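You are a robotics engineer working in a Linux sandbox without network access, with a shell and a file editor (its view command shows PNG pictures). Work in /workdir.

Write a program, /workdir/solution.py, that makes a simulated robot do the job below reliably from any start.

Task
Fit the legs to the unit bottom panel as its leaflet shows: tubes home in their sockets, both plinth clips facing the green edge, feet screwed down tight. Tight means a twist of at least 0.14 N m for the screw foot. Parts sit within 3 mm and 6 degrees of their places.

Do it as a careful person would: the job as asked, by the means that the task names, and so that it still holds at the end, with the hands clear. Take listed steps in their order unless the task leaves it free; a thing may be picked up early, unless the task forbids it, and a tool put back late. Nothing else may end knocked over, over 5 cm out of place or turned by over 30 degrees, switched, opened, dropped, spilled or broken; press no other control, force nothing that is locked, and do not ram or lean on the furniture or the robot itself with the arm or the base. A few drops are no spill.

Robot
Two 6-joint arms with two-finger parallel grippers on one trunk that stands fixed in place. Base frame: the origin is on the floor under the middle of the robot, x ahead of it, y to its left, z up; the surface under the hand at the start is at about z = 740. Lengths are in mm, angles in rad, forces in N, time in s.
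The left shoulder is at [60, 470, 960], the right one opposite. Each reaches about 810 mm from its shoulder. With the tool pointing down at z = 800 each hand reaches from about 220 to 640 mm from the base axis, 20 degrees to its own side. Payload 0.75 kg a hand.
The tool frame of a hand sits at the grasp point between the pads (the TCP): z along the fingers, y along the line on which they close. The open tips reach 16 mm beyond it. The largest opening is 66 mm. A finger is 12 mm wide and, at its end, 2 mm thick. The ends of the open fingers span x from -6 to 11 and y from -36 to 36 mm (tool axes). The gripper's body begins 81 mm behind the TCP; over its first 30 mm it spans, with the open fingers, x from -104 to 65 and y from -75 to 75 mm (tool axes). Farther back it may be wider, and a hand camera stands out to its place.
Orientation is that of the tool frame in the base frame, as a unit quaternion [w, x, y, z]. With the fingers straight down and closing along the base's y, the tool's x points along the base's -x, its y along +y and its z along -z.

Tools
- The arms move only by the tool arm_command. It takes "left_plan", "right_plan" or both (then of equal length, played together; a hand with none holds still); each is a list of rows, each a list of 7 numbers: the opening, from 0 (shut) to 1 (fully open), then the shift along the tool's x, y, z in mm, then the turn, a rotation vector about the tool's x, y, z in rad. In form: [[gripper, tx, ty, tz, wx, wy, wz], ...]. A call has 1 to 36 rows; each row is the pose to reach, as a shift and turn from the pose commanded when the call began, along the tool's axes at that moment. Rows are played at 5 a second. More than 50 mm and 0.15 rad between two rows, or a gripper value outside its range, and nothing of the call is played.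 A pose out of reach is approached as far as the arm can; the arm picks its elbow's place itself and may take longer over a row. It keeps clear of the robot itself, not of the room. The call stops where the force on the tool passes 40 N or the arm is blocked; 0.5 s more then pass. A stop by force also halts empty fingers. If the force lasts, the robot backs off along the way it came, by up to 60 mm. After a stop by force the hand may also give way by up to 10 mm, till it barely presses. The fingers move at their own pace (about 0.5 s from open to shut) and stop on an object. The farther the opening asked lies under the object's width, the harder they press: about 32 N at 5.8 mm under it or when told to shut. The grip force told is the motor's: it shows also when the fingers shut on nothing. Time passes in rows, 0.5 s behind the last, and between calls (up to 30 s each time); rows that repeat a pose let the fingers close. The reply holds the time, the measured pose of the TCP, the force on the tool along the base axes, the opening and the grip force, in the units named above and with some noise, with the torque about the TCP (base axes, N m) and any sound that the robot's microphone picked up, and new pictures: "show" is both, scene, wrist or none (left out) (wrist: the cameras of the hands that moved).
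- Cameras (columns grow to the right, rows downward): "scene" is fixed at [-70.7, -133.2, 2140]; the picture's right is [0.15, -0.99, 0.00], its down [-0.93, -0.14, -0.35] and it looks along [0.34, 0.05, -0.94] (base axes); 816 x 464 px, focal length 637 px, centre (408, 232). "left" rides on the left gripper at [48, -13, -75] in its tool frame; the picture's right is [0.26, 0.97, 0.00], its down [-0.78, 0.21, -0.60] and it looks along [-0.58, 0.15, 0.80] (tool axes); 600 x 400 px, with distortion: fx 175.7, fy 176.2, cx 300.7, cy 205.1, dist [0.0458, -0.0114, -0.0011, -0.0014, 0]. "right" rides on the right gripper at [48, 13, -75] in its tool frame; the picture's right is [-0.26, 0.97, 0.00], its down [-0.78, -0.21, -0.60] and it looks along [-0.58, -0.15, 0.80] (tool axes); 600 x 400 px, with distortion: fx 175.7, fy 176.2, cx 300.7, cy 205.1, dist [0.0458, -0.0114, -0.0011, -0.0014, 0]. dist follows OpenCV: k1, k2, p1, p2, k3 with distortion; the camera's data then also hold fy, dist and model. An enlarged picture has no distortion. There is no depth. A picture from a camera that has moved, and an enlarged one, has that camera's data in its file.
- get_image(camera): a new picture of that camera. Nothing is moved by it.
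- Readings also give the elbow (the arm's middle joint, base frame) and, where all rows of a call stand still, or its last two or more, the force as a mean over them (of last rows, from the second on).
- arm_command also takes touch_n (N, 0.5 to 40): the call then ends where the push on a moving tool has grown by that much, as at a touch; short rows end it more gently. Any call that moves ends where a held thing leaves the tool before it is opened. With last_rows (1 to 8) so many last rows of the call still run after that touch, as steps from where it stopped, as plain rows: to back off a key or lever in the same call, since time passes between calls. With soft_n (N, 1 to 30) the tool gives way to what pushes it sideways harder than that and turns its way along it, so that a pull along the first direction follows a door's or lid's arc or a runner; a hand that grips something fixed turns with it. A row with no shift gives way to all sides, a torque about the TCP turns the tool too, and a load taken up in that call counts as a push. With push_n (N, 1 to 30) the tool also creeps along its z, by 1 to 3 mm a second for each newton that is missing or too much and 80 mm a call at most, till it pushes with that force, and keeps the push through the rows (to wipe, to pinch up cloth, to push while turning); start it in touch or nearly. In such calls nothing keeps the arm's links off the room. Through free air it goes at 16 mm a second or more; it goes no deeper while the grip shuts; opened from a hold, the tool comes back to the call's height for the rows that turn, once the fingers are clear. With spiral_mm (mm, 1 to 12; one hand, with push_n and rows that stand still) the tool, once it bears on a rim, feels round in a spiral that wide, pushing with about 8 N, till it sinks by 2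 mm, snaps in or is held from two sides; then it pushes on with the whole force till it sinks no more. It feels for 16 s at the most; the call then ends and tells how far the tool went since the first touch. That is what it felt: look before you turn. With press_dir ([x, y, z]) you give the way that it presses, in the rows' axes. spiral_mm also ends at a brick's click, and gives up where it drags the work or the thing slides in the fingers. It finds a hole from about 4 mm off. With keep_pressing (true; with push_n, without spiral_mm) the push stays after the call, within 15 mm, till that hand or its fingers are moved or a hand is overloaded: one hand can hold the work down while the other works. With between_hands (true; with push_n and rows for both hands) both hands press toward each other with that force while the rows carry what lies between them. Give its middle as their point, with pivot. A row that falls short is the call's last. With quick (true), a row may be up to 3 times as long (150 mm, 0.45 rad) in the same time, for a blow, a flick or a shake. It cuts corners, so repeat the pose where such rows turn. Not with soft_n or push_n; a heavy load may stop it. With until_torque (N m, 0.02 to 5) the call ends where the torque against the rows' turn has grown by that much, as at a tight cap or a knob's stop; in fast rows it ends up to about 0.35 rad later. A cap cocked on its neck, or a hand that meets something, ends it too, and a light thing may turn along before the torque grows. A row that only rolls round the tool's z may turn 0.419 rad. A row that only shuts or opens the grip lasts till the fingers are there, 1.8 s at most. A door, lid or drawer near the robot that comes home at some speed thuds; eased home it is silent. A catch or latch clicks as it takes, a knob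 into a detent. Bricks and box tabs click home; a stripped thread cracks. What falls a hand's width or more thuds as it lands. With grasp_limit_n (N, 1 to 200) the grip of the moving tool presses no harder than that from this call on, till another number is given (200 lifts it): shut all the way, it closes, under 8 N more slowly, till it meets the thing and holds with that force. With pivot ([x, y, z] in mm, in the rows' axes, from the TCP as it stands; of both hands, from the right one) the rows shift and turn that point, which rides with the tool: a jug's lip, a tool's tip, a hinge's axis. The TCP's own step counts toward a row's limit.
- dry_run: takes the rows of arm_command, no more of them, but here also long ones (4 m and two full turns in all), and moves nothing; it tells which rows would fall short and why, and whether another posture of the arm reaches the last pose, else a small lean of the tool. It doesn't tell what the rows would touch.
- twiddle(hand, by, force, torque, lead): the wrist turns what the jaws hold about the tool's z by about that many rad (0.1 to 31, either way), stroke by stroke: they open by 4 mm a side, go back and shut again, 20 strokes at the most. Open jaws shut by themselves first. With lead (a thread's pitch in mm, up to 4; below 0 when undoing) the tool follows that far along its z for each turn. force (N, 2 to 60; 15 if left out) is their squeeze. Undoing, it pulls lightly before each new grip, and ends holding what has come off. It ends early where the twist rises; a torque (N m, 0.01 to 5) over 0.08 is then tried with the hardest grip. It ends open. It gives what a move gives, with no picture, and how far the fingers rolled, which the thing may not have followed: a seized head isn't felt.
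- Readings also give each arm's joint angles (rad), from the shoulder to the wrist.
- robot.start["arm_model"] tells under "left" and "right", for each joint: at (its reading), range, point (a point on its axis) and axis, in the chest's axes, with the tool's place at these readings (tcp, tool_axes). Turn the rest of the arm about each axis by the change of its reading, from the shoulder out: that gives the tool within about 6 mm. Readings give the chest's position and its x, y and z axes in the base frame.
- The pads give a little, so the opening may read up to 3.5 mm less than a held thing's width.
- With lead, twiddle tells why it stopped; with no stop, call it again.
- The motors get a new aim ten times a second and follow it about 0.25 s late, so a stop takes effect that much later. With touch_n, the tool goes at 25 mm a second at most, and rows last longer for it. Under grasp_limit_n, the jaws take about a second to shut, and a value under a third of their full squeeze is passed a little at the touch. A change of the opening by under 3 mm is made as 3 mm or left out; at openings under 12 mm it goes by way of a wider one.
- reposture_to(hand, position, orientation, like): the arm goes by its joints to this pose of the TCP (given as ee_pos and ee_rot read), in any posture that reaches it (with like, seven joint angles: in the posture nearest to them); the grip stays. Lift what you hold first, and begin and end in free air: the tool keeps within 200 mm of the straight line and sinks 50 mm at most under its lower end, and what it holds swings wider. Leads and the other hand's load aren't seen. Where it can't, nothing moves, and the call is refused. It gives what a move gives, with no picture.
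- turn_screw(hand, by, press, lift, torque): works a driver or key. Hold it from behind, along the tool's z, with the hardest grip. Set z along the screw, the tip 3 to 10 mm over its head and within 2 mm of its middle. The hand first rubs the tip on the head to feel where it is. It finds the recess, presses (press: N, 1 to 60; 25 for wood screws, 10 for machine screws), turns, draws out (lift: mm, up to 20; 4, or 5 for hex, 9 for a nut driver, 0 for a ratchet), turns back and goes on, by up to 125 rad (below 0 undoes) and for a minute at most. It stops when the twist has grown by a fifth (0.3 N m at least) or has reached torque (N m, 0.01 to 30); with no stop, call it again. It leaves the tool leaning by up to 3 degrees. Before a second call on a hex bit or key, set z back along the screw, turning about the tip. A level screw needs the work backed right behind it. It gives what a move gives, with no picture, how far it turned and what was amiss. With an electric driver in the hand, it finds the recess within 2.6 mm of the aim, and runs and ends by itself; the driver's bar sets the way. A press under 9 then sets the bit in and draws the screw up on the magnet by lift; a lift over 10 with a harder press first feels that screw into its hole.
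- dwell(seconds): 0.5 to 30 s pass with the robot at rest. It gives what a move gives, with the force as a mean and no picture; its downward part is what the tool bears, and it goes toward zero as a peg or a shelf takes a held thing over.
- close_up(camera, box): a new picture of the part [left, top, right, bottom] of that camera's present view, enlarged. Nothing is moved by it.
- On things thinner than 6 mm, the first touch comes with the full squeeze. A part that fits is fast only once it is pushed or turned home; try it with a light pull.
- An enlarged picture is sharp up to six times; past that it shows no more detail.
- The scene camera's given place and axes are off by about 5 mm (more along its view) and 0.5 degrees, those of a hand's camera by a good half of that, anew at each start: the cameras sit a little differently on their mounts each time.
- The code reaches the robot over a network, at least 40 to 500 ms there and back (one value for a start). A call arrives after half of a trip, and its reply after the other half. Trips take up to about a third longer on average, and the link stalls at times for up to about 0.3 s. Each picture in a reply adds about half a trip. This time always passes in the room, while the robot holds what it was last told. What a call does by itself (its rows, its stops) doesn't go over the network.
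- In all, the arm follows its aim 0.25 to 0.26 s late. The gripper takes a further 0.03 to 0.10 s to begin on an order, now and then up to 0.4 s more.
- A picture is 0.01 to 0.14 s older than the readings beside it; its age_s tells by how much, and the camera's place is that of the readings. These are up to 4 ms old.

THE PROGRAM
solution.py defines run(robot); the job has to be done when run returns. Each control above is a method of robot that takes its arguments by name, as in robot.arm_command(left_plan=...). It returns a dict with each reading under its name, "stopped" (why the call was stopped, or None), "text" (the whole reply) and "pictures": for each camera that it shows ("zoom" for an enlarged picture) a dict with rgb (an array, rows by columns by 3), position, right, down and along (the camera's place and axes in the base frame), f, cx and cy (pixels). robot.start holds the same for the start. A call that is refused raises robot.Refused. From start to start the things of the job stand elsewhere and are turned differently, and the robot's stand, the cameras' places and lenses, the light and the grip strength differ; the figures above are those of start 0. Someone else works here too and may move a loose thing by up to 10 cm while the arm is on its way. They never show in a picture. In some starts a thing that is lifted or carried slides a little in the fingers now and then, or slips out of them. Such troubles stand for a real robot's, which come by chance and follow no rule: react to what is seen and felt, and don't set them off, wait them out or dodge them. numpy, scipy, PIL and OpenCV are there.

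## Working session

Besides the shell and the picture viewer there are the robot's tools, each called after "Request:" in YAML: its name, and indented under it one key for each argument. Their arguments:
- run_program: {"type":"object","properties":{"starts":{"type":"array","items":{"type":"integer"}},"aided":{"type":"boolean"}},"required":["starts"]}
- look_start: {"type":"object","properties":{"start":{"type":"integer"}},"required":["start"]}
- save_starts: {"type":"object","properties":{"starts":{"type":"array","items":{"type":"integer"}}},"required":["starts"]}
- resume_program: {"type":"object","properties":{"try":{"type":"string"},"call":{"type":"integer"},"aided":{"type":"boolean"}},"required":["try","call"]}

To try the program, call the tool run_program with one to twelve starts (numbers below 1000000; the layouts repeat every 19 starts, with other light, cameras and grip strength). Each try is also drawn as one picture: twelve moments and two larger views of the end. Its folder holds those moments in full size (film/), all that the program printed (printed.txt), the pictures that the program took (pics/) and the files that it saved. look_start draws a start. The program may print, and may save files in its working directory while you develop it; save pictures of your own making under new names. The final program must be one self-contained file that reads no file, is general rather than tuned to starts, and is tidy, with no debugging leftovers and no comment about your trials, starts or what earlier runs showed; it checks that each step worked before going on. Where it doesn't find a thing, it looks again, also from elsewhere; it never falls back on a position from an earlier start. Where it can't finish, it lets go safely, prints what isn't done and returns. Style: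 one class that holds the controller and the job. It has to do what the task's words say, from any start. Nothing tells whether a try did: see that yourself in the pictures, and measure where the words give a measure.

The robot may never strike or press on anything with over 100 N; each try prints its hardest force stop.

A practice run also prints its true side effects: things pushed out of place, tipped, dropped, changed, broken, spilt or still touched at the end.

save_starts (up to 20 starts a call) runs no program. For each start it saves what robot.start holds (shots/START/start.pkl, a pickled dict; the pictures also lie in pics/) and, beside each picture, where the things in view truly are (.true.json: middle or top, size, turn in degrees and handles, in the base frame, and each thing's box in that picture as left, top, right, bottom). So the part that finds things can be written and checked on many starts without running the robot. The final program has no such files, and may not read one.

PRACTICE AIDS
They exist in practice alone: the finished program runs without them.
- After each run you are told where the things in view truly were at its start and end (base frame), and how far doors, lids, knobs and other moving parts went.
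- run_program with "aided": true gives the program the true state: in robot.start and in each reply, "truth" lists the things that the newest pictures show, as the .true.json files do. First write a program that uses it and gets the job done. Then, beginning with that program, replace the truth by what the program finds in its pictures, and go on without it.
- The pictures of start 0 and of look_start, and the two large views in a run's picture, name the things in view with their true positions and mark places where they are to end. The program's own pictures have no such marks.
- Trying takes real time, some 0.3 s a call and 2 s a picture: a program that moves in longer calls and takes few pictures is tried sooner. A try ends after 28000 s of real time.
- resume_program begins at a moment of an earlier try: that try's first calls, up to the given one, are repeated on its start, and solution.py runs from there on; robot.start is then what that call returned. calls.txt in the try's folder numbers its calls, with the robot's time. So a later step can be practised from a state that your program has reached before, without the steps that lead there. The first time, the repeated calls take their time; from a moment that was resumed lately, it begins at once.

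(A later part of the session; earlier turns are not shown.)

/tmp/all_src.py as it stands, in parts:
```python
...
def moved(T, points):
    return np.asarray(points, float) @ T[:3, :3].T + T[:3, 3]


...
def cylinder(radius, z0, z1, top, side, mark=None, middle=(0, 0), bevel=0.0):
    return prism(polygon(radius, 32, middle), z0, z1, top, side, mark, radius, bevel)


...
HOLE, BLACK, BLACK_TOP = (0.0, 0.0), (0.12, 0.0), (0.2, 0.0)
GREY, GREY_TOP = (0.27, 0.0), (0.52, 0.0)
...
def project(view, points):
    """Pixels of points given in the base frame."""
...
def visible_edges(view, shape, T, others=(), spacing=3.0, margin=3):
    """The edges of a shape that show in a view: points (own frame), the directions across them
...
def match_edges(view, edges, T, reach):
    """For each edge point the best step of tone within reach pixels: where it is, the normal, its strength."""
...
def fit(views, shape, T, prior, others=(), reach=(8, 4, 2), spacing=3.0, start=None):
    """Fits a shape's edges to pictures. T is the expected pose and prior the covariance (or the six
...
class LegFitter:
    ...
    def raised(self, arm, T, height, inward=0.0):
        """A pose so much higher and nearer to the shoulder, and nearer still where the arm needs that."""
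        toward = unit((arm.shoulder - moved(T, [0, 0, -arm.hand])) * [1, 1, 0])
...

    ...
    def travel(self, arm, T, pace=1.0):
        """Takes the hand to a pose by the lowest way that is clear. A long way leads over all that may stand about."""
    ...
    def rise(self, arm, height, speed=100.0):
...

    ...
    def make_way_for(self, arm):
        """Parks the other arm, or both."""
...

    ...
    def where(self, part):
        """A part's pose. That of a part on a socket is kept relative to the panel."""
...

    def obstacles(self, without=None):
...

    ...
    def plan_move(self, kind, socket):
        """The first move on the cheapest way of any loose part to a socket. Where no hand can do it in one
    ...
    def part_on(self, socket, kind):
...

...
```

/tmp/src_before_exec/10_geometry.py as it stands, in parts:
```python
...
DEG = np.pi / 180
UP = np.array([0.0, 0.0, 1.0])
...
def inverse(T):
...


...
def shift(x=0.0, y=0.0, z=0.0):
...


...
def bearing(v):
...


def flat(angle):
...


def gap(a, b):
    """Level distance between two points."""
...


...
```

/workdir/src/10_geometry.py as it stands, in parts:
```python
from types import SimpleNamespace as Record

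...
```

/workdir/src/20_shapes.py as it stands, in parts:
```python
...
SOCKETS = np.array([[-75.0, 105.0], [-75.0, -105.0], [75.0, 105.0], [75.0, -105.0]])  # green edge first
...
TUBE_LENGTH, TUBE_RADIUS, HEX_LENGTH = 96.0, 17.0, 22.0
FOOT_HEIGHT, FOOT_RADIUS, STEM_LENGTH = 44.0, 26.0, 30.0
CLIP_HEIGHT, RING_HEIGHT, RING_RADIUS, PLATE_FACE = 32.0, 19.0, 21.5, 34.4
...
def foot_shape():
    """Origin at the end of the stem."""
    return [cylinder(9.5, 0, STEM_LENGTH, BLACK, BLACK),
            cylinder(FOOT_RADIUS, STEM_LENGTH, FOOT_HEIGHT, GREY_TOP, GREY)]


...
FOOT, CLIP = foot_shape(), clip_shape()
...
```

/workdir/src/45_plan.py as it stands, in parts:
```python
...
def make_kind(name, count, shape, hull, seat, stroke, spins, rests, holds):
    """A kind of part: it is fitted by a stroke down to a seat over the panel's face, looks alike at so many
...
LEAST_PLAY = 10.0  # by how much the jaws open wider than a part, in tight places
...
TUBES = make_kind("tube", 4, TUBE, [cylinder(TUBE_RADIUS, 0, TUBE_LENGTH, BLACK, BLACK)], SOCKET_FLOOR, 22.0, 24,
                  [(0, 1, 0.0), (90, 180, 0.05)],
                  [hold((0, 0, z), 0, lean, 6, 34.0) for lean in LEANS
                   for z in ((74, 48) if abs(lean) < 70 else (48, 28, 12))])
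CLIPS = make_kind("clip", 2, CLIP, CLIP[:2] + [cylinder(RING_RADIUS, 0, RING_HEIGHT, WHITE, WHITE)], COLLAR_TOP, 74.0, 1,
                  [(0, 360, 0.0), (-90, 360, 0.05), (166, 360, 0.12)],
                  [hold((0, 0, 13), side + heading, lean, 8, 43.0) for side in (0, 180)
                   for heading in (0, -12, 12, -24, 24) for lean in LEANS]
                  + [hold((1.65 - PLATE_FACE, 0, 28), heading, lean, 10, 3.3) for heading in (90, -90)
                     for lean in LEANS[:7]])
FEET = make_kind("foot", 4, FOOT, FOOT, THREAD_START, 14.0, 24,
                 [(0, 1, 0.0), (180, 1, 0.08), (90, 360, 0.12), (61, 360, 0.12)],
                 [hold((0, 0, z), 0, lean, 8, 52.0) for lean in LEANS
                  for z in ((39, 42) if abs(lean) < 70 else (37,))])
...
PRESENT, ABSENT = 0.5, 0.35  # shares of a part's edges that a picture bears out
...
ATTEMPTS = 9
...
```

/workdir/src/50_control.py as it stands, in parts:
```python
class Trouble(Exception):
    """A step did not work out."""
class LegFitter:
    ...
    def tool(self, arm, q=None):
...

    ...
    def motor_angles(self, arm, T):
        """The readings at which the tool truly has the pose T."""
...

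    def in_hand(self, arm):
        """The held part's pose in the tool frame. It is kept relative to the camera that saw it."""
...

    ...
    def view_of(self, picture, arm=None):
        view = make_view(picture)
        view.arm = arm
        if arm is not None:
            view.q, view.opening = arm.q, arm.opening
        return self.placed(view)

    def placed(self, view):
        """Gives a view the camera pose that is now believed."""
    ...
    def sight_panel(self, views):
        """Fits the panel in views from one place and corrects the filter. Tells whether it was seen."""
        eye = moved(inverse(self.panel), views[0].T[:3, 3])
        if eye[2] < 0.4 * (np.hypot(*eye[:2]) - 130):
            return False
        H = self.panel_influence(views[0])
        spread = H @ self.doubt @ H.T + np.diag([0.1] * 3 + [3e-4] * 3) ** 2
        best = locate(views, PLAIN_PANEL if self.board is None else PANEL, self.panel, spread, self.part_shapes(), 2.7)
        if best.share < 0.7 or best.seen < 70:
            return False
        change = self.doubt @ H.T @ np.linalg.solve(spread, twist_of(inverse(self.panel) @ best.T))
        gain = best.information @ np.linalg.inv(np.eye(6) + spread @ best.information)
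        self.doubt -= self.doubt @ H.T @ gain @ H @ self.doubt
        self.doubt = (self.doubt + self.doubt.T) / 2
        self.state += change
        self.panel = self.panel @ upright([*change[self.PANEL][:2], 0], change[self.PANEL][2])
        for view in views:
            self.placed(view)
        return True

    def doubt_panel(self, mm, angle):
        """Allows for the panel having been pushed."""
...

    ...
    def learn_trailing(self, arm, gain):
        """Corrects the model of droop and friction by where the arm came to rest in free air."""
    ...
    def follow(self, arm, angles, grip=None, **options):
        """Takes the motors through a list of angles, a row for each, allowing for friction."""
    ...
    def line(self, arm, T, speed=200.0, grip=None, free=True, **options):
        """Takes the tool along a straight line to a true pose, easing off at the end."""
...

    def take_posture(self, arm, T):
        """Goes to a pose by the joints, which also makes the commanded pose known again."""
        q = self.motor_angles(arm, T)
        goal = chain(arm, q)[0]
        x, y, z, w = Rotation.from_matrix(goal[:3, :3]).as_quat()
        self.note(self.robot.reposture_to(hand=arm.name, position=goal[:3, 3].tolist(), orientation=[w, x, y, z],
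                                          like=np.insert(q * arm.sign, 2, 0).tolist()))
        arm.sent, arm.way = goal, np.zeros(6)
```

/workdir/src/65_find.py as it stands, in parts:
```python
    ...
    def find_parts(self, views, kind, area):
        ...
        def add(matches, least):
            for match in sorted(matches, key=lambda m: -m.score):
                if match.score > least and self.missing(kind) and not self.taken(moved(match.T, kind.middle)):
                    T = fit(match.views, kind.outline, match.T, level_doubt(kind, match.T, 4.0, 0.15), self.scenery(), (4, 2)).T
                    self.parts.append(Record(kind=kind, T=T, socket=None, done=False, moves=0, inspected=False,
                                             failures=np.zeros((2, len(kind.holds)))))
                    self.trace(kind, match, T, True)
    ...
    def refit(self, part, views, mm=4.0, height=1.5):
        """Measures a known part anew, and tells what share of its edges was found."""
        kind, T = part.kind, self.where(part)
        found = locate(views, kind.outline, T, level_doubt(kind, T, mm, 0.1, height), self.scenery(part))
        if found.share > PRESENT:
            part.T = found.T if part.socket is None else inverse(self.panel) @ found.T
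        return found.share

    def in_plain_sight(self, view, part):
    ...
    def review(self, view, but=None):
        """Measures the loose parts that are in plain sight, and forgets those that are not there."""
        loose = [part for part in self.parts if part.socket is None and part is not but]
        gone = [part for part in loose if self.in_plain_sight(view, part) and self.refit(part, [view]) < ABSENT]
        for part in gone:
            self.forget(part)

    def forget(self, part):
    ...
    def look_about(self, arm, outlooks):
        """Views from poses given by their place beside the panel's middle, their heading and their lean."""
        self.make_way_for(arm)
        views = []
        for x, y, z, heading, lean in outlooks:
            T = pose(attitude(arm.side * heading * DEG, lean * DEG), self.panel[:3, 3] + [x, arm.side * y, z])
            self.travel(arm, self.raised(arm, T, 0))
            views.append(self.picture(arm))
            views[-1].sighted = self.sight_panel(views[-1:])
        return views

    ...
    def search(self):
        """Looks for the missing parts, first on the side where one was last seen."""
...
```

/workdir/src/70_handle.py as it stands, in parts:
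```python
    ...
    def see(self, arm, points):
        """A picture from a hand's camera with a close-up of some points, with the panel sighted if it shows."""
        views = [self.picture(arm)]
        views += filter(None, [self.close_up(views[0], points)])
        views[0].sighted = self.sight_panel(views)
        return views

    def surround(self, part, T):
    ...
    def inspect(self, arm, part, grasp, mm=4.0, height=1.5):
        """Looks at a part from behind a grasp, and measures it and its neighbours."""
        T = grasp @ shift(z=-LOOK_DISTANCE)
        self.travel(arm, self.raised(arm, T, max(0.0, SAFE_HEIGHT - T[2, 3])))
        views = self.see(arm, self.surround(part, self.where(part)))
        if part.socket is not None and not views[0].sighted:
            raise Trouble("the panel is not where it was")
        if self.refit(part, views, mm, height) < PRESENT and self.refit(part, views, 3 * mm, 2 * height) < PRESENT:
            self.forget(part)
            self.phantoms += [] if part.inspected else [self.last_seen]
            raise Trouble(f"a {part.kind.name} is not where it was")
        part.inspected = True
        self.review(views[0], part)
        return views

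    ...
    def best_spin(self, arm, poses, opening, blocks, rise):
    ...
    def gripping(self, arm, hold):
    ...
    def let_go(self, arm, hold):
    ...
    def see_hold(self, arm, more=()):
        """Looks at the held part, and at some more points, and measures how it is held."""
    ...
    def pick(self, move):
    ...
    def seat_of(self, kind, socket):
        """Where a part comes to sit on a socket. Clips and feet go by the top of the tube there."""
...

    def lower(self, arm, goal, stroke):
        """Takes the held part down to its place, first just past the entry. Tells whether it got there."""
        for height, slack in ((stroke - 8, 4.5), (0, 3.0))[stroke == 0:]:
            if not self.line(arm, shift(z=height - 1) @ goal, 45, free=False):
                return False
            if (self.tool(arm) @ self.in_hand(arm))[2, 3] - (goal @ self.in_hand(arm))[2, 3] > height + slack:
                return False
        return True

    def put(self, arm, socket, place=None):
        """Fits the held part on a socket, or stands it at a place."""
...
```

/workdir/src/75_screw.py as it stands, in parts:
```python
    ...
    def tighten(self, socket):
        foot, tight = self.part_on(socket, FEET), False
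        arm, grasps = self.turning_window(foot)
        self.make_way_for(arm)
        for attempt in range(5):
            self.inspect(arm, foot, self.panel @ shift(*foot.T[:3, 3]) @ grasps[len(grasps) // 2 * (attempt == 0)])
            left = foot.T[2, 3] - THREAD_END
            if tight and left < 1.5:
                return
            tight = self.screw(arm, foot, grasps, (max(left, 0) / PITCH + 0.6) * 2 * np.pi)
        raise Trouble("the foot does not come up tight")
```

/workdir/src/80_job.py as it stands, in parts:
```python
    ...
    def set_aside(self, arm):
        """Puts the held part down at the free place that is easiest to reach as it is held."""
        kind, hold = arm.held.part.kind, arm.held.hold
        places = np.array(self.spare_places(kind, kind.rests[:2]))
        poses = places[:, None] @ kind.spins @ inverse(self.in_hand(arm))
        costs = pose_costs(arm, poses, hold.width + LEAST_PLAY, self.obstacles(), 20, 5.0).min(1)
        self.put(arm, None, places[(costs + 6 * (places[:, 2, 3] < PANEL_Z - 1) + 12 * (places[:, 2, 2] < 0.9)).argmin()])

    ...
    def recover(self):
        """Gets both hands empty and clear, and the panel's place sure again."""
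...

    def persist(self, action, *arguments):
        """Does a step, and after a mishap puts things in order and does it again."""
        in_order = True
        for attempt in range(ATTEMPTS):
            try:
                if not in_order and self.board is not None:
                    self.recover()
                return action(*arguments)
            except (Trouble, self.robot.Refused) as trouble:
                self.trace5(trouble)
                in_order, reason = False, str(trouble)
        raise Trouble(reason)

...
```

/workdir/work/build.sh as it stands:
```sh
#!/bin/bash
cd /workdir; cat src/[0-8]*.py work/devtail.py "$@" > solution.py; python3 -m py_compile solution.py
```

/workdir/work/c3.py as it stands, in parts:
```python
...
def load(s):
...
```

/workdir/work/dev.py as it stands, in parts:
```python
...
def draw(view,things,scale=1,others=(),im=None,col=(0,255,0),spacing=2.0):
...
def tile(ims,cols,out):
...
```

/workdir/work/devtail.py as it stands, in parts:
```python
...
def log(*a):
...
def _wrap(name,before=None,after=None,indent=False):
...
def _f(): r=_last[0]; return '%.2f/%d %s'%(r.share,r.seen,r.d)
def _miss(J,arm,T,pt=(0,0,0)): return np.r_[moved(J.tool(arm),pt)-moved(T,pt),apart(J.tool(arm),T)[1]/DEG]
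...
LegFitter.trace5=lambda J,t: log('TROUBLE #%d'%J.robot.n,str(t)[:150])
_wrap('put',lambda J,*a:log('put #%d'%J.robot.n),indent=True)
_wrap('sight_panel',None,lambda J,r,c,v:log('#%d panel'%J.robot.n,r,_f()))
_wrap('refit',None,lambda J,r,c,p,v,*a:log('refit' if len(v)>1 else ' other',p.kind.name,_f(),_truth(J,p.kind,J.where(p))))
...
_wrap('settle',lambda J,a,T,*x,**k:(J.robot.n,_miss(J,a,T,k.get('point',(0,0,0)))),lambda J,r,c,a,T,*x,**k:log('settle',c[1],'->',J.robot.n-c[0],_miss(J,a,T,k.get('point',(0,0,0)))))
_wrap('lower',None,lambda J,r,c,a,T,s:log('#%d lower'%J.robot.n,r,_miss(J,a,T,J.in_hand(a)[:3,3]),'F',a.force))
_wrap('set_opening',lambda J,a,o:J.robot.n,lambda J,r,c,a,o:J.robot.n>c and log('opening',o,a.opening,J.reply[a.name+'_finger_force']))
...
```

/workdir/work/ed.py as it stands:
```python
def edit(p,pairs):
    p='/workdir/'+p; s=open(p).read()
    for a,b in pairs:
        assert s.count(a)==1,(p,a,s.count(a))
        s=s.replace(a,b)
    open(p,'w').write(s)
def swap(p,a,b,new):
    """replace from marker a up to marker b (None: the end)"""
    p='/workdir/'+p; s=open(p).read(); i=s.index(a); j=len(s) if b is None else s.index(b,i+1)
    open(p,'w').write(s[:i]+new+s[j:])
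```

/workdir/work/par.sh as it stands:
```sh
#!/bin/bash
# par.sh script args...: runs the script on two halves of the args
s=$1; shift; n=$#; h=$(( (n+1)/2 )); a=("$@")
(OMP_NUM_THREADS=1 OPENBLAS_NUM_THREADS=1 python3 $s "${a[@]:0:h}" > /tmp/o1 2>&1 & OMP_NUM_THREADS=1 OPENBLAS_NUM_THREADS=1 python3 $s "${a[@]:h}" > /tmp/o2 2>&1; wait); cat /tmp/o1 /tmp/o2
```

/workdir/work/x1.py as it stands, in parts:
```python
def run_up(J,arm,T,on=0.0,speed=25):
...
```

```bash
cd /workdir && cat > work/g7.py <<'E'
exec(open('/workdir/work/dev.py').read())
data=[d for f in glob.glob('/tmp/feet_*.pkl') for d in pickle.load(open(f,'rb'))][::2]
def shape(p):
    return [cylinder(p['rs'],p['z0'],p['sl'],BLACK,BLACK), cylinder(p['R'],p['sl'],p['H'],GREY_TOP,GREY,bevel=p['bv'])]
poses=[d[3] for d in data]
def score(p,keep=False):
    sh=shape(p); tot=[]
    for k,(z,T,prior,_,oth,held,sock) in enumerate(data):
        f=fit([z],sh,T,prior,oth,(5,2),2.5,poses[k]); e=visible_edges(z,sh,f.T,oth,1.5)
        tg,nm,st=match_edges(z,e,f.T,3); miss=((tg-project(z,moved(f.T,e.points)))*nm).sum(1)
        tot.append(np.mean(np.exp(-miss**2/2/.8**2)*np.clip(st/.1,0,1)))
        if keep: poses[k]=f.T
    return np.mean(tot)
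p=dict(rs=9.5,z0=0,sl=30,R=26,H=44,bv=0.0); score(p,True); print(score(p,True))
p['bv']=float(sys.argv[1]); score(p,True);best=score(p,True); print(best,flush=True)
for it,g in enumerate((1,.6,.3)):
    for k,d in dict(bv=.4,sl=.4,R=.3,rs=.4,z0=.6).items():
        for s in (1,-1):
            n=0
            while True:
                q=dict(p); q[k]=round(p[k]+s*d*g,2)
                if k=='bv' and q[k]<=0: break
                sc=score(q)
                if sc<=best: break
                p=q; best=score(p,True); n+=1
            if n: break
    print(p,round(best,3),flush=True)
ims=[]
for k in range(0,len(data),3):
    z=data[k][0]; z.rgb=z.rgb.astype(np.float32); im=draw(z,[(shape(p),poses[k])],1,data[k][4]); s=400/max(im.shape); ims.append(cv2.resize(im,None,fx=s,fy=s,interpolation=cv2.INTER_AREA))
tile(ims[:12],4,'work/a.png')
E
time work/par.sh work/g7.py 0.8 1.6
```

```text
0.48625686995277795
0.5332013281437975
{'rs': 9.9, 'z0': 0.6, 'sl': 30.4, 'R': 25.7, 'H': 44, 'bv': 1.2} 0.624
{'rs': 9.9, 'z0': 0.24, 'sl': 30.4, 'R': 25.7, 'H': 44, 'bv': 1.2} 0.625
{'rs': 9.9, 'z0': 0.24, 'sl': 30.28, 'R': 25.61, 'H': 44, 'bv': 1.08} 0.631
0.48625686995277795
0.4881242635558633
{'rs': 9.9, 'z0': 0.6, 'sl': 30.4, 'R': 25.7, 'H': 44, 'bv': 1.2} 0.625
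{'rs': 9.9, 'z0': 0.6, 'sl': 30.4, 'R': 25.7, 'H': 44, 'bv': 1.2} 0.625
{'rs': 9.9, 'z0': 0.6, 'sl': 30.28, 'R': 25.61, 'H': 44, 'bv': 1.08} 0.631
real	0m41.200s
user	1m12.266s
sys	0m0.596s
```

View /workdir/work/a.png

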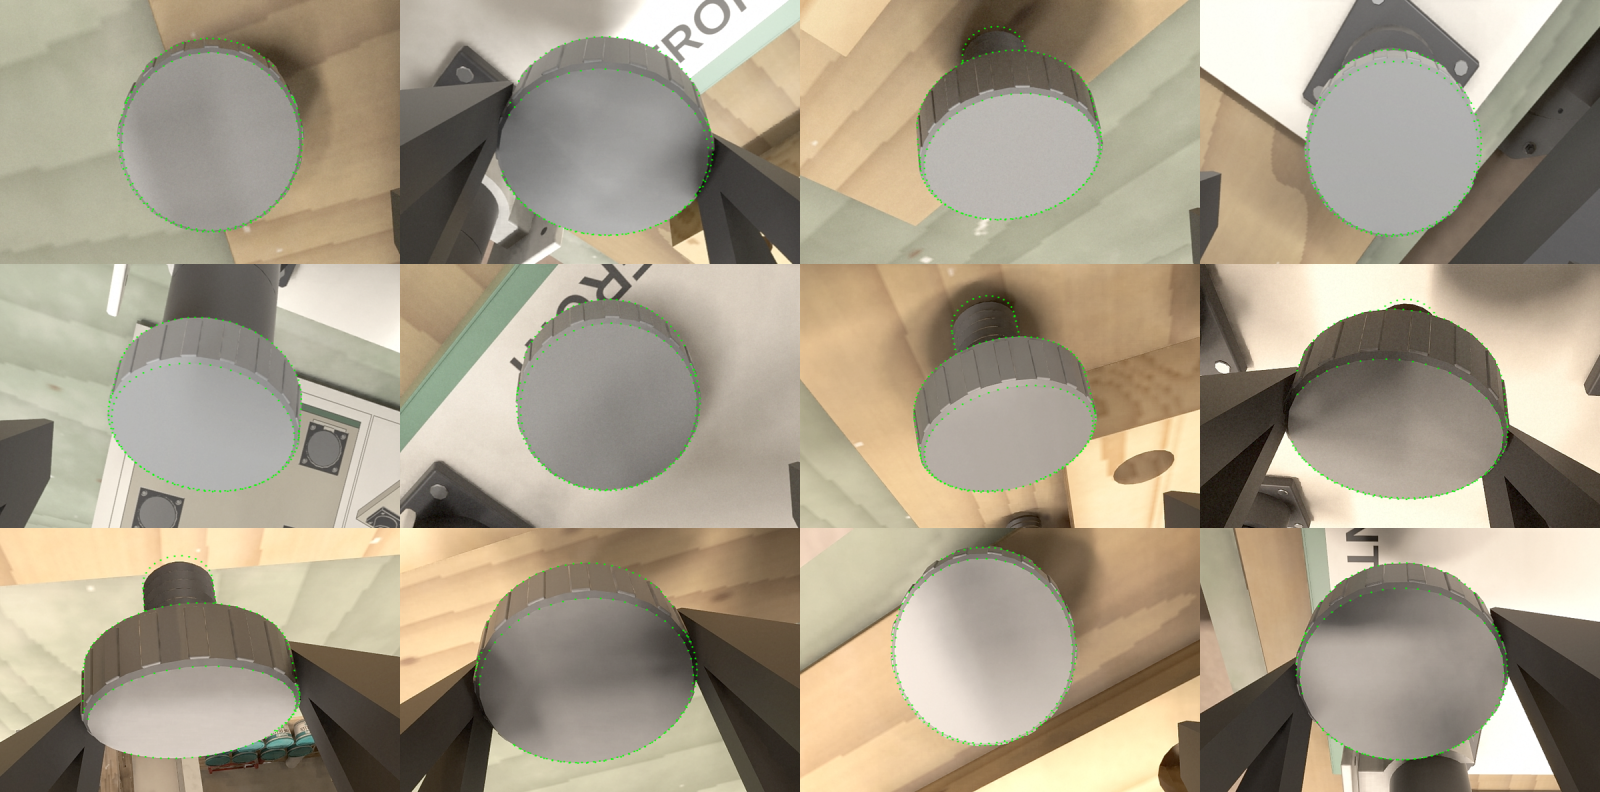

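```bash
cd /workdir && sed -i "s/^p=dict(rs=9.5.*/p=dict(rs=9.9,z0=float(sys.argv[1]),sl=30.3,R=25.6,H=44,bv=1.1); score(p,True)/; s/^p\['bv'\]=float(sys.argv\[1\]); //" work/g7.py && work/par.sh work/g7.py 1.6 2.6
```

```text
0.6164196614246727
{'rs': 9.9, 'z0': 2.2, 'sl': 30.3, 'R': 25.9, 'H': 44, 'bv': 1.1} 0.631
{'rs': 9.9, 'z0': 2.2, 'sl': 30.3, 'R': 25.72, 'H': 44, 'bv': 1.1} 0.639
{'rs': 9.9, 'z0': 2.38, 'sl': 30.3, 'R': 25.63, 'H': 44, 'bv': 1.1} 0.64
0.6290089080288389
{'rs': 9.9, 'z0': 2.6, 'sl': 30.3, 'R': 25.6, 'H': 44, 'bv': 1.1} 0.629
{'rs': 10.14, 'z0': 2.6, 'sl': 30.3, 'R': 25.78, 'H': 44, 'bv': 1.1} 0.631
{'rs': 9.9, 'z0': 2.42, 'sl': 30.3, 'R': 25.6, 'H': 44, 'bv': 1.1} 0.641
```

```bash
cd /workdir && grep "^X\|^ *X" runs/017_start13/log.txt | cut -c1-120 | head -24; grep "lower\|TROUBLE" runs/016_start{0,13,14}/log.txt | sed 's/runs.016_start//; s/.log.txt//; s/  */ /g' | cut -c1-90 | head -70
```

```text
X runup [1.09, -0.3, 16.55, -0.19, -0.05, 0.35]
X runup [-0.13, 0.05, 15.18, 0.1, 0.16, -0.31]
X runup [-0.21, -0.24, 15.26, -0.05, -0.07, 0.11]
X runup [0.48, 0.13, 14.68, 0.05, 0.07, -0.15]
X runup [0.01, 0.11, 14.76, -0.23, -0.15, 0.28]
X on 1 [-0.63, 0.07, 13.65, -0.13, -0.22, 0.24]
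X on 2 [-0.15, 0.01, 12.88, -0.31, -0.15, 0.05]
X on 3 [-0.37, -0.48, 11.99, -0.21, -0.08, 0.11]
X on 5 [-0.14, -0.44, 10.71, -0.17, 0.16, 0.51]
X on 8 [-1.34, 1.0, 5.8, 0.2, -0.11, 0.1]
X through [-0.35, -0.14, 9.64, 0.01, 0.01, -0.13]
X through [-0.61, -0.75, 9.65, 0.31, 0.26, -0.25]
X through [0.19, -0.66, 9.28, 0.03, 0.04, -0.3]
X low [-0.51, -0.49, 4.17, 0.14, 0.23, 0.08]
X seen [-0.46, -0.57, 4.28, 0.1, 0.14, 0.09]
X low [0.44, 0.21, 2.54, -0.24, -0.2, -0.21]
X seen [0.64, 0.5, 2.52, -0.21, -0.21, -0.21]
X try 0.0 0.0 [0.05, 0.29, 3.05] [-1.46, -2.85, -4.7] [ 1.1 -0.7  2.2]
X try 1.0 0.0 [0.69, -0.41, 3.26] [1.68, -2.16, 0.18] [2.  0.6 8.9]
X try 0.7 0.7 [2.01, 1.13, 3.58] [0.19, -2.22, 0.33] [-0.7  0.3  8.8]
X try 0.0 1.0 [-0.54, 0.16, 2.83] [0.6, -0.81, 0.02] [ 2.  -0.7  8.7]
X try -0.7 0.7 [-0.37, 1.11, 2.93] [-0.61, -1.89, -0.1] [1.8 0.4 8.2]
X try -1.0 0.0 [-0.35, -0.9, 3.3] [-1.97, -3.26, -4.27] [ 1.6 -0.6  1.5]
X try -0.7 -0.7 [-0.42, -0.67, 2.56] [-1.66, -3.29, -4.52] [0.8 0.4 1.1]
0: #34 lower True [-0.7 -0.3 0.2 0.1] F [0.3 0.1 2.2]
0: #56 lower False [ 3.1 6.1 21.8 1.4] F [-0.4 1.1 6.2]
0: #63 lower True [ 0.7 -0.7 1.9 0.4] F [1.5 0.4 2.3]
0: #85 lower True [-0.8 -0.8 1.4 0.4] F [ 0.2 -1.1 3.9]
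0: #106 lower False [ 5.9 -5. 22.1 1.8] F [ 1.3 -3.3 7.4]
0: #114 lower False [ 1.2 -2. 19.3 0.9] F [-3.6 1.1 5. ]
0: #121 lower True [-0.5 0. 1.5 0.4] F [ 0.6 -1.1 2.2]
0: #140 lower True [-0.3 -0.5 -0.4 0.2] F [-0.5 1.2 9.3]
0: #158 lower True [ 1.3 -2.9 2.2 0.6] F [-3.2 7.4 3.8]
0: #178 lower True [0.5 1.1 0.5 0.1] F [ 0.3 -0.7 7.3]
0: #201 lower True [ 0.9 -0.6 0.1 0.4] F [ 0. -1.6 2.3]
0:TROUBLE #217 the panel is not where it was
0: #225 lower True [ 0.5 -0.1 0.6 0.4] F [-1.2 -4.3 6.3]
0: #245 lower True [-0.5 -0.1 -0. 0.4] F [ 1.4 -0.8 1.4]
0: #325 lower True [-1.1 0.1 0.6 0.2] F [1.5 1.1 2. ]
0: #404 lower False [1.5 1.9 4.4 0.7] F [1.5 1.2 3. ]
0: #411 lower True [1.1 0.7 0.8 0.2] F [0.7 0.7 1.8]
0:TROUBLE #486 the tube does not show
0: #494 lower True [-1.3 -0. -0.3 0.1] F [-4.2 -4.9 1.2]
0:TROUBLE #509 the tube does not show
0: #517 lower True [ 0.6 -0.9 -1. 0.3] F [-2. -0.9 3.4]
0: #538 lower True [ 0.7 0.4 -1.2 0.3] F [1.8 0.4 2.5]
13: #36 lower False [-0.5 -2.5 4.9 0.7] F [0.2 0.3 6.4]
13: #43 lower False [-0.7 -2.1 3.4 0.5] F [-2.2 2. 4.8]
13: #50 lower False [-0.9 -2.5 4.5 0.4] F [-0.1 -0.9 5.2]
13: #58 lower False [ 1.4 -2.5 18.9 0.8] F [1.2 0.3 5.8]
13: #67 lower False [-0.8 -2.5 3.8 0.7] F [ 1.1 -0.3 4.4]
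13: #76 lower False [-0.9 -3.2 5.8 0.8] F [0.1 0.2 5.6]
13:TROUBLE #77 the tube does not go on
13: #85 lower True [ 1.1 -2.3 1.2 0.5] F [-3. 1.2 1.2]
13: #105 lower False [ 0.6 -3.5 19.8 0.9] F [-1.7 0.6 6. ]
13: #112 lower True [-0.3 -2.5 1.5 0.5] F [-0.8 -0.2 2. ]
13: #131 lower True [-0.8 -2.4 1.3 0.7] F [-1.4 1.1 2.8]
13: #151 lower False [ 0.4 -2.5 21.8 0.5] F [ 1. 0. 10.4]
13: #159 lower False [ 1.7 -3.6 22.4 1.1] F [ 0.4 0.6 10.6]
13: #167 lower False [-1.9 -5.3 21.3 0.8] F [-0.4 0.6 14.6]
13: #175 lower False [ 1.8 -3.4 22.3 1. ] F [ 2.8 -0.5 13.6]
13: #183 lower False [-0.6 -6. 21.3 1.2] F [ 0.6 0. 13. ]
13: #189 lower False [ 1.3 -3.7 22.3 1.3] F [-2.5 0.7 12.8]
13:TROUBLE #190 the tube does not go on
13: #198 lower True [ 0.4 -0.5 1.4 0.2] F [-0.3 -0.5 3.6]
13: #216 lower True [-0.7 -3.2 0.9 0.4] F [ 2.6 -1.8 9.1]
13: #236 lower False [ 4.1 -5.6 22.2 1.5] F [-2.5 4.2 14.5]
13: #244 lower False [ 1.9 -5.9 21.3 1.2] F [-3.6 2.8 13.6]
13: #252 lower False [-0.6 -6.5 21.2 1. ] F [-1.7 0.5 15.9]
13: #263 lower False [ 4.6 -6.3 22.2 1.8] F [-0.9 2.5 15.7]
13: #270 lower False [-1. -6.6 21.7 1. ] F [-2.4 0.9 14.6]
13:TROUBLE #271 the tube does not go on
13: #280 lower True [ 0.6 -1.3 2. 0.2] F [-0.1 0.8 5.4]
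13: #299 lower True [0. 1.1 0.5 0.6] F [0.2 1.2 5.7]
13: #317 lower True [0.4 0.2 1.3 0.2] F [1. 0.4 9.5]
13: #339 lower True [-1.7 -1.6 1.4 0.5] F [ 4. -5. 6.2]
13: #357 lower True [-1. -1.1 1. 0.2] F [-0.1 0.9 8.5]
13: #377 lower False [ 4.3 -0.4 12.8 1.2] F [1.4 1.1 8. ]
13: #384 lower True [-0.9 -1.2 -0.6 0.3] F [-1.7 -0.2 3.1]
13:TROUBLE #454 the panel is not where it was
13: #462 lower True [-0.1 0.8 0.8 0.2] F [ -1.6 -10.1 3.3]
13:TROUBLE #480 the tube does not show
13: #488 lower True [ 0.8 -0.1 -0.1 0.2] F [ 0.2 -1.1 1.8]
13:TROUBLE #503 the tube does not show
13: #512 lower True [ 0.5 1.2 -0.1 0.2] F [ 1.5 -0.4 5.9]
13:TROUBLE #527 the tube does not show
13: #535 lower True [ 0.7 -0.1 0.4 0.1] F [ 2. -0.4 5.3]
13:TROUBLE #550 the tube does not show
13: #558 lower True [ 2. 0.3 -0.2 0.1] F [2.4 0.3 5.3]
13: #577 lower True [-0.3 -0.5 1.6 0.1] F [-0.5 0.2 6.9]
13: #657 lower True [1.9 0.1 2.1 0.5] F [0.3 0.3 2.2]
13: #751 lower True [1. 1. 2.8 0.4] F [0.6 0.6 2.1]
14: #37 lower False [ 5.9 -2.5 22. 1.3] F [-0.5 1.6 3.3]
14: #46 lower True [ 0.6 -2.2 1. 0.4] F [ 0.1 -1.7 2.1]
```

```bash
cd /workdir && cat > /tmp/e.py <<'E'
exec(open('/workdir/work/ed.py').read())
edit('src/20_shapes.py',[('''    return [cylinder(9.5, 0, STEM_LENGTH, BLACK, BLACK),
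            cylinder(FOOT_RADIUS, STEM_LENGTH, FOOT_HEIGHT, GREY_TOP, GREY)]''','''    return [cylinder(9.9, 2.4, STEM_LENGTH, BLACK, BLACK),
            cylinder(25.6, STEM_LENGTH, FOOT_HEIGHT, GREY_TOP, GREY, bevel=1.1)]'''),
('FOOT_HEIGHT, FOOT_RADIUS, STEM_LENGTH = 44.0, 26.0, 30.0','FOOT_HEIGHT, FOOT_RADIUS, STEM_LENGTH = 44.0, 26.0, 30.3')])
edit('src/45_plan.py',[('FEET = make_kind("foot", 4, FOOT, FOOT,','FEET = make_kind("foot", 4, FOOT, [cylinder(9.5, 0, STEM_LENGTH, BLACK, BLACK), cylinder(FOOT_RADIUS, STEM_LENGTH, FOOT_HEIGHT, GREY, GREY)],')])
edit('src/50_control.py',[
('''        view.arm = arm
''','''        view.arm, view.sighted, view.amiss = arm, False, False
'''),
('''"""Fits the panel in views from one place and corrects the filter. Tells whether it was seen."""''',
 '''"""Fits the panel in views from one place and corrects the filter. Notes in the first view whether it
        was sighted, or is amiss though its place is in sight."""'''),
('''        if eye[2] < 0.4 * (np.hypot(*eye[:2]) - 130):
            return False
''','''        if eye[2] < 0.4 * (np.hypot(*eye[:2]) - 130):
            return
'''),
('''        if best.share < 0.7 or best.seen < 70:
            return False
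''','''        views[0].sighted, views[0].amiss = best.share >= 0.7 and best.seen >= 70, best.share < 0.7 and best.seen >= 70
        if not views[0].sighted:
            return
'''),
('''            self.placed(view)
        return True
''','''            self.placed(view)
'''),
('''    def take_posture(''','''    def run_up(self, arm, T, point, tries=4):
        """Comes down to a pose with every joint moving one way, so that friction acts alike each time, and does
        so again till a point of the tool lands where it should."""
        for attempt in range(tries):
            q, top = self.motor_angles(arm, T), self.motor_angles(arm, shift(z=12) @ T)
            top = q - np.where(q > top, 1, -1) * np.maximum(np.abs(q - top), 0.008)
            if not self.follow(arm, [(arm.q + top) / 2] + [top + (q - top) * s for s in (0, 0, 0.3, 0.6, 0.85, 1, 1)]):
                raise Trouble("stopped over a socket: " + self.reply["stopped"])
            self.learn_trailing(arm, 1.0 if attempt == 0 else 0.7)
            miss = moved(self.tool(arm), point) - moved(T, point)
            if np.hypot(*miss[:2]) < 0.45 + 0.15 * attempt and abs(miss[2]) < 2:
                return

    def take_posture('''),
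])
edit('src/65_find.py',[
('''            views[-1].sighted = self.sight_panel(views[-1:])''','''            self.sight_panel(views[-1:])'''),
('''"""Measures a known part anew, and tells what share of its edges was found."""''','''"""Measures a known part anew, and gives the fit."""'''),
('''        return found.share
''','''        return found
'''),
('self.refit(part, [view]) < ABSENT','self.refit(part, [view]).share < ABSENT'),
('socket=None, done=False, moves=0, inspected=False,\n                                             failures','socket=None, done=False, tight=False, moves=0,\n                                             inspected=False, failures'),
])
edit('src/70_handle.py',[
('''        views[0].sighted = self.sight_panel(views)''','''        self.sight_panel(views)'''),
('''        if part.socket is not None and not views[0].sighted:
            raise Trouble("the panel is not where it was")
        if self.refit(part, views, mm, height) < PRESENT and self.refit(part, views, 3 * mm, 2 * height) < PRESENT:
            self.forget(part)
''','''        if views[0].amiss and part.socket is not None:
            raise Trouble("the panel is not where it was")
        if all(self.refit(part, views, k * mm, k * height).share < PRESENT for k in (1, 2.5)):
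            self.forget(part)
'''),
])
swap('src/70_handle.py','    def lower(',None,'''    def carry(self, arm, place, spins, height):
        """Carries the held part to so high over a place. Gives the spin about its axis that suits the arm best."""
        poses = place @ spins @ inverse(self.in_hand(arm))
        best = self.best_spin(arm, poses, arm.held.hold.width + LEAST_PLAY, self.obstacles(), height - 5)
        self.travel(arm, self.raised(arm, poses[best], height))
        return spins[best]

    def release(self, arm, T, socket):
        """Lets the held part go, which is then at the pose T, and looks at it."""
        part, hold = arm.held.part, arm.held.hold
        if not self.gripping(arm, hold):
            raise Trouble(f"the {part.kind.name} has slipped")
        grasp = T @ inverse(self.in_hand(arm))
        self.let_go(arm, hold)
        part.T, part.socket, part.moves = T if socket is None else inverse(self.panel) @ T, socket, part.moves + 1
        part.failures[:] = 0
        self.parts.append(part)
        self.inspect(arm, part, grasp, *((4.0, 1.5) if socket is None else (1.5, 4.0)))

    def put_down(self, arm, place):
        """Stands or lays the held part at a place."""
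        place = place @ self.carry(arm, place, arm.held.part.kind.spins, 20)
        self.see_hold(arm, self.surround(arm.held.part, place))
        goal = place @ inverse(self.in_hand(arm))
        self.travel(arm, shift(z=7) @ goal, 0.3)
        self.line(arm, shift(z=-1) @ goal, 45, free=False)
        self.release(arm, place, None)

    def aim(self, arm, socket, spin):
        """Looks at the held part and at what it goes on. Gives the tool's pose with the part seated."""
        kind, tube = arm.held.part.kind, self.part_on(socket, TUBES)
        views = self.see_hold(arm, self.surround(arm.held.part, shift(z=kind.stroke / 2) @ self.seat_of(kind, socket) @ spin))
        sure = views[0].sighted
        if kind is not TUBES and not views[0].amiss:
            found = self.refit(tube, views, 0.8 if sure else 2.0)
            if sure and found.seen > 60 and found.share < ABSENT:
                self.forget(tube)
                raise Trouble("a tube is not in its socket")
            sure = sure or found.share > PRESENT
        if not sure:
            raise Trouble("the panel is not where it was")
        return self.seat_of(kind, socket) @ spin @ inverse(self.in_hand(arm))

    def lower(self, arm, goal, stroke):
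        """Takes the held part straight down, in stages, from just over its entry. Gives how far it has gone in."""
        def depth():
            return stroke - ((self.tool(arm) - goal) @ self.in_hand(arm))[2, 3]
        for wanted in (5.0, 12.0, stroke + 1):
            free = self.line(arm, shift(z=depth() - wanted) @ self.tool(arm), 25 if wanted < 13 else 45, free=False)
            if not free or depth() < wanted / 2:
                break
        return depth()

    def put_on(self, arm, socket):
        """Fits the held part on a socket. Where it catches on the rim, the next try aims a little to one side."""
        part, kind = arm.held.part, arm.held.part.kind
        spin = self.carry(arm, self.seat_of(kind, socket), kind.spins[::4] if kind is TUBES else kind.spins, kind.stroke + 20)
        for attempt in range(7):
            goal, end = self.aim(arm, socket, spin), self.in_hand(arm)[:3, 3]
            if gap(moved(self.tool(arm), end), moved(goal, end)) > 8:
                self.travel(arm, self.raised(arm, goal, kind.stroke + 20), 0.3)
                continue
            self.run_up(arm, shift(*(1.1 * (attempt > 1) * flat(2.4 * attempt) + (kind.stroke + 3) * UP)) @ goal, end)
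            depth = self.lower(arm, goal, kind.stroke)
            self.doubt_panel(1.0, 0.005)
            if depth > 0.6 * kind.stroke:
                self.release(arm, goal @ self.in_hand(arm), socket)
                part.done = self.seated(part)
                return
            self.rise(arm, depth + 15, 60)
        raise Trouble(f"the {kind.name} does not go on")

    def seated(self, part):
        """Whether a part on a socket is down on its seat, and a clip faces the green edge."""
        return part.T[2, 3] < part.kind.seat + 3.5 and (part.kind is not CLIPS or abs(bearing(part.T[:3, 0])) < 3.5 * DEG)
''')
edit('src/75_screw.py',[('''            if tight and left < 1.5:
                return''','''            if tight and left < 1.5:
                foot.tight = True
                return''')])
edit('src/80_job.py',[('self.put(arm, None, places[','self.put_down(arm, places[')])
swap('src/80_job.py','    def persist(',None,'''    def persist(self, action):
        """Does a step, and after a mishap puts things in order and does it again."""
        reason = None
        for attempt in range(ATTEMPTS):
            try:
                if reason and self.board is not None:
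                    self.recover()
                return action()
            except (Trouble, self.robot.Refused) as trouble:
                self.trace5(trouble)
                reason = str(trouble)
        raise Trouble(reason)

    def give_up(self):
        """Puts down what is held and takes the hands away, as far as that can be done."""
        for arm in self.arms:
            for action in (self.draw_back, self.lay_down, self.draw_back):
                with suppress(Trouble, self.robot.Refused):
                    if arm.held or action == self.draw_back:
                        action(arm)
        with suppress(Trouble, self.robot.Refused):
            self.make_way_for(None)

    # ------------------------------------------------------------ the job

    def fitted(self, kind, socket):
        part = self.part_on(socket, kind)
        return part is not None and part.done

    def steps_left(self):
        """The leaflet's steps that are not done. Within each, sockets far from where its parts lie go first."""
        def remoteness(socket, arm):
            return 0.0 if self.panel is None else gap(moved(self.panel, [*SOCKETS[socket], 0]), arm.shoulder)
        return [(kind, socket) for kind, arm in ((TUBES, self.arms[0]), (CLIPS, self.arms[0]), (FEET, self.arms[1]))
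                for socket in sorted(range(kind.count), key=lambda socket: -remoteness(socket, arm))
                if not self.fitted(kind, socket) or (kind is FEET and not self.part_on(socket, kind).tight)]

    def bring(self, kind, socket):
        """Gets a part of a kind onto a socket. A grasp that has failed is less likely to be chosen again."""
        for attempt in range(6):
            if self.fitted(kind, socket):
                return
            self.search()
            move = self.plan_move(kind, socket)
            if move is None:
                raise Trouble(f"no {kind.name} is within reach")
            move.part.failures[move.index] += 4
            self.pick(move)
            if move.socket is None:
                self.put_down(move.arm, move.T)
            else:
                self.put_on(move.arm, socket)
        raise Trouble(f"no {kind.name} gets to its socket")

    def next_step(self):
        kind, socket = self.steps_left()[0]
        self.bring(kind, socket)
        if kind is FEET:
            self.tighten(socket)

    def do_job(self):
        try:
            if self.board is None:
                self.persist(self.survey)
            for _ in range(2 * len(self.steps_left())):
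                if self.steps_left():
                    self.persist(self.next_step)
            self.persist(lambda: self.make_way_for(None))
        except Trouble as trouble:
            print("Stopping:", trouble)
            self.give_up()
        for kind, socket in self.steps_left():
            print(f"Not done: the {kind.name} at socket {socket + 1}")
''')
edit('src/10_geometry.py',[('from types import','from contextlib import suppress\nfrom types import')])
edit('work/devtail.py',[
("_wrap('put',lambda J,*a:log('put #%d'%J.robot.n),indent=True)","_wrap('put_on',lambda J,*a:log('put_on #%d'%J.robot.n),indent=True)\n_wrap('put_down',lambda J,*a:log('put_down #%d'%J.robot.n),indent=True)\n_wrap('seated',None,lambda J,r,c,p:log('seated',p.kind.name,r,p.T[:3,3]-[*SOCKETS[p.socket],p.kind.seat],'yaw %.1f'%(bearing(p.T[:3,0])/DEG)))\n_wrap('run_up',lambda J,*a:J.robot.n,lambda J,r,c,a,T,pt:log('run_up',J.robot.n-c,_miss(J,a,T,pt)))"),
("log('#%d panel'%J.robot.n,r,_f())","log('#%d panel'%J.robot.n,v[0].sighted,_f())"),
("log('#%d lower'%J.robot.n,r,","log('#%d lower'%J.robot.n,r>.6*s,a.held.part.kind.name,"),
])
E
python3 /tmp/e.py && work/build.sh
```

```text
(no output)
```

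```bash
cd /workdir && python3 - <<'E'
exec(open('/workdir/work/ed.py').read())
edit('src/80_job.py',[('''        kind, socket = self.steps_left()[0]
        self.bring(kind, socket)
        if kind is FEET:
            self.tighten(socket)
''','''        for kind, socket in self.steps_left()[:1]:
            self.bring(kind, socket)
            if kind is FEET:
                self.tighten(socket)
'''),('''                if self.steps_left():
                    self.persist(self.next_step)''','''                self.persist(self.next_step)''')])
E
work/build.sh
```

```text
(no output)
```

Request:
run_program:
  starts: [1,7]
  aided: true

```text
start 1: the program ran to its end; ended at 1194 s after 910 calls; force stops 0; side effects: none; picture: runs/018_start1/film.png
truly, at the start (base frame, mm): unit bottom panel middle [404.0, 145.0, 773.0], turned -90.0 degrees; leg tube middle [305.0, 421.0, 797.0], turned -87.0 degrees; leg tube middle [521.0, 530.0, 797.0], turned -126.0 degrees; leg tube middle [250.0, 385.0, 797.0], turned -99.0 degrees; leg tube middle [608.0, 464.0, 757.0], turned -88.0 degrees; plinth clip middle [348.0, 544.0, 765.0], turned -74.0 degrees; plinth clip middle [425.0, 515.0, 765.0], turned -69.0 degrees; screw foot middle [293.0, -246.0, 771.0], turned 113.0 degrees; screw foot middle [441.0, -249.0, 771.0], turned -174.0 degrees; screw foot middle [261.0, -77.0, 771.0], turned 11.0 degrees; screw foot middle [525.0, -118.0, 771.0], turned -78.0 degrees; unit legs kit board middle [395.0, 145.0, 758.0], turned -90.0 degrees; unit legs leaflet middle [664.0, 178.0, 873.0], turned -92.0 degrees
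truly, at the end (base frame, mm): unit bottom panel middle [404.0, 146.0, 773.0], turned -90.0 degrees; leg tube middle [480.0, 251.0, 823.0], turned -86.0 degrees; leg tube middle [330.0, 40.0, 823.0], turned -150.0 degrees; leg tube middle [330.0, 251.0, 823.0], turned -90.0 degrees; leg tube middle [480.0, 40.0, 823.0], turned -90.0 degrees; plinth clip middle [319.0, 40.0, 813.0], turned -90.0 degrees; plinth clip middle [318.0, 251.0, 813.0], turned -90.0 degrees; screw foot middle [293.0, -246.0, 771.0], turned 113.0 degrees; screw foot middle [441.0, -249.0, 771.0], turned -174.0 degrees; screw foot middle [480.0, 251.0, 867.0], turned 24.0 degrees; screw foot middle [525.0, -118.0, 771.0], turned -78.0 degrees; wax tin middle [480.0, 785.0, 749.0], turned -90.0 degrees
truly, parts that move: brown mailer right inner wall turns from 90 (shut) to 0 (open) degrees: 0 at the start, 0 to 0 on the way, 0 at the end; brown mailer right wall top turns from 90 (shut) to 0 (open) degrees: 0 at the start, 0 to 0 on the way, 0 at the end; brown mailer right outer wall turns from 90 (shut) to 0 (open) degrees: -0 at the start, -0 to -0 on the way, -0 at the end
Stopping: the foot does not come up tight
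Not done: the foot at socket 3
Not done: the foot at socket 1
Not done: the foot at socket 4
Not done: the foot at socket 2

start 7: the program ran to its end; ended at 1684 s after 680 calls; force stops 0; side effects: none; picture: runs/018_start7/film.png
truly, at the start (base frame, mm): unit bottom panel middle [492.0, 32.0, 773.0], turned -91.0 degrees; leg tube middle [544.0, 429.0, 797.0], turned 92.0 degrees; leg tube middle [714.0, 309.0, 757.0], turned 91.0 degrees; leg tube middle [714.0, 363.0, 757.0], turned 79.0 degrees; leg tube middle [563.0, 255.0, 797.0], turned -91.0 degrees; plinth clip middle [375.0, 437.0, 765.0], turned 37.0 degrees; plinth clip middle [356.0, 272.0, 765.0], turned 31.0 degrees; screw foot middle [610.0, -252.0, 771.0], turned -45.0 degrees; screw foot middle [384.0, -324.0, 772.0], turned -33.0 degrees; screw foot middle [517.0, -194.0, 773.0], turned -91.0 degrees; screw foot middle [536.0, -335.0, 771.0], turned -102.0 degrees; brown mailer right front ear middle [367.0, 835.0, 741.0], turned to -0.0 degrees (shut 90.0, open 0.0); brown mailer right inner wall middle [453.0, 759.0, 741.0], turned to 0.0 degrees (shut 90.0, open 0.0); brown mailer right wall top middle [453.0, 792.0, 741.0], turned to 0.0 degrees (shut 90.0, open 0.0); brown mailer right outer wall middle [453.0, 826.0, 741.0], turned to -0.0 degrees (shut 90.0, open 0.0); unit legs kit board middle [483.0, 32.0, 758.0], turned -91.0 degrees
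truly, at the end (base frame, mm): unit bottom panel middle [492.0, 31.0, 773.0], turned -91.0 degrees; leg tube middle [420.0, 138.0, 823.0], turned 89.0 degrees; leg tube middle [415.0, -72.0, 823.0], turned 29.0 degrees; leg tube middle [565.0, -75.0, 823.0], turned -152.0 degrees; leg tube middle [569.0, 135.0, 823.0], turned -91.0 degrees; plinth clip middle [410.0, 137.0, 813.0], turned -89.0 degrees; plinth clip middle [406.0, -73.0, 813.0], turned -90.0 degrees; screw foot middle [610.0, -252.0, 771.0], turned -45.0 degrees; screw foot middle [569.0, 135.0, 867.0], turned -124.0 degrees; screw foot middle [517.0, -194.0, 773.0], turned -91.0 degrees; screw foot middle [405.0, 35.0, 789.0], turned 137.0 degrees; wax tin middle [580.0, 685.0, 749.0], turned -90.0 degrees
truly, parts that move: brown mailer right front ear turns from 90 (shut) to 0 (open) degrees: -0 at the start, -0 to -0 on the way, -0 at the end; brown mailer right inner wall turns from 90 (shut) to 0 (open) degrees: 0 at the start, 0 to 0 on the way, 0 at the end; brown mailer right wall top turns from 90 (shut) to 0 (open) degrees: 0 at the start, 0 to 0 on the way, 0 at the end; brown mailer right outer wall turns from 90 (shut) to 0 (open) degrees: -0 at the start, -0 to -0 on the way, -0 at the end; brown mailer right lid wing turns from 90 (shut) to 0 (open) degrees: 0 at the start, 0 to 0 on the way, 0 at the end; brown mailer right back ear turns from 90 (shut) to 0 (open) degrees: 0 at the start, 0 to 0 on the way, 0 at the end
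Stopping: no tube is within reach
Not done: the tube at socket 3
Not done: the foot at socket 3
Not done: the foot at socket 1
Not done: the foot at socket 4
Not done: the foot at socket 2
```

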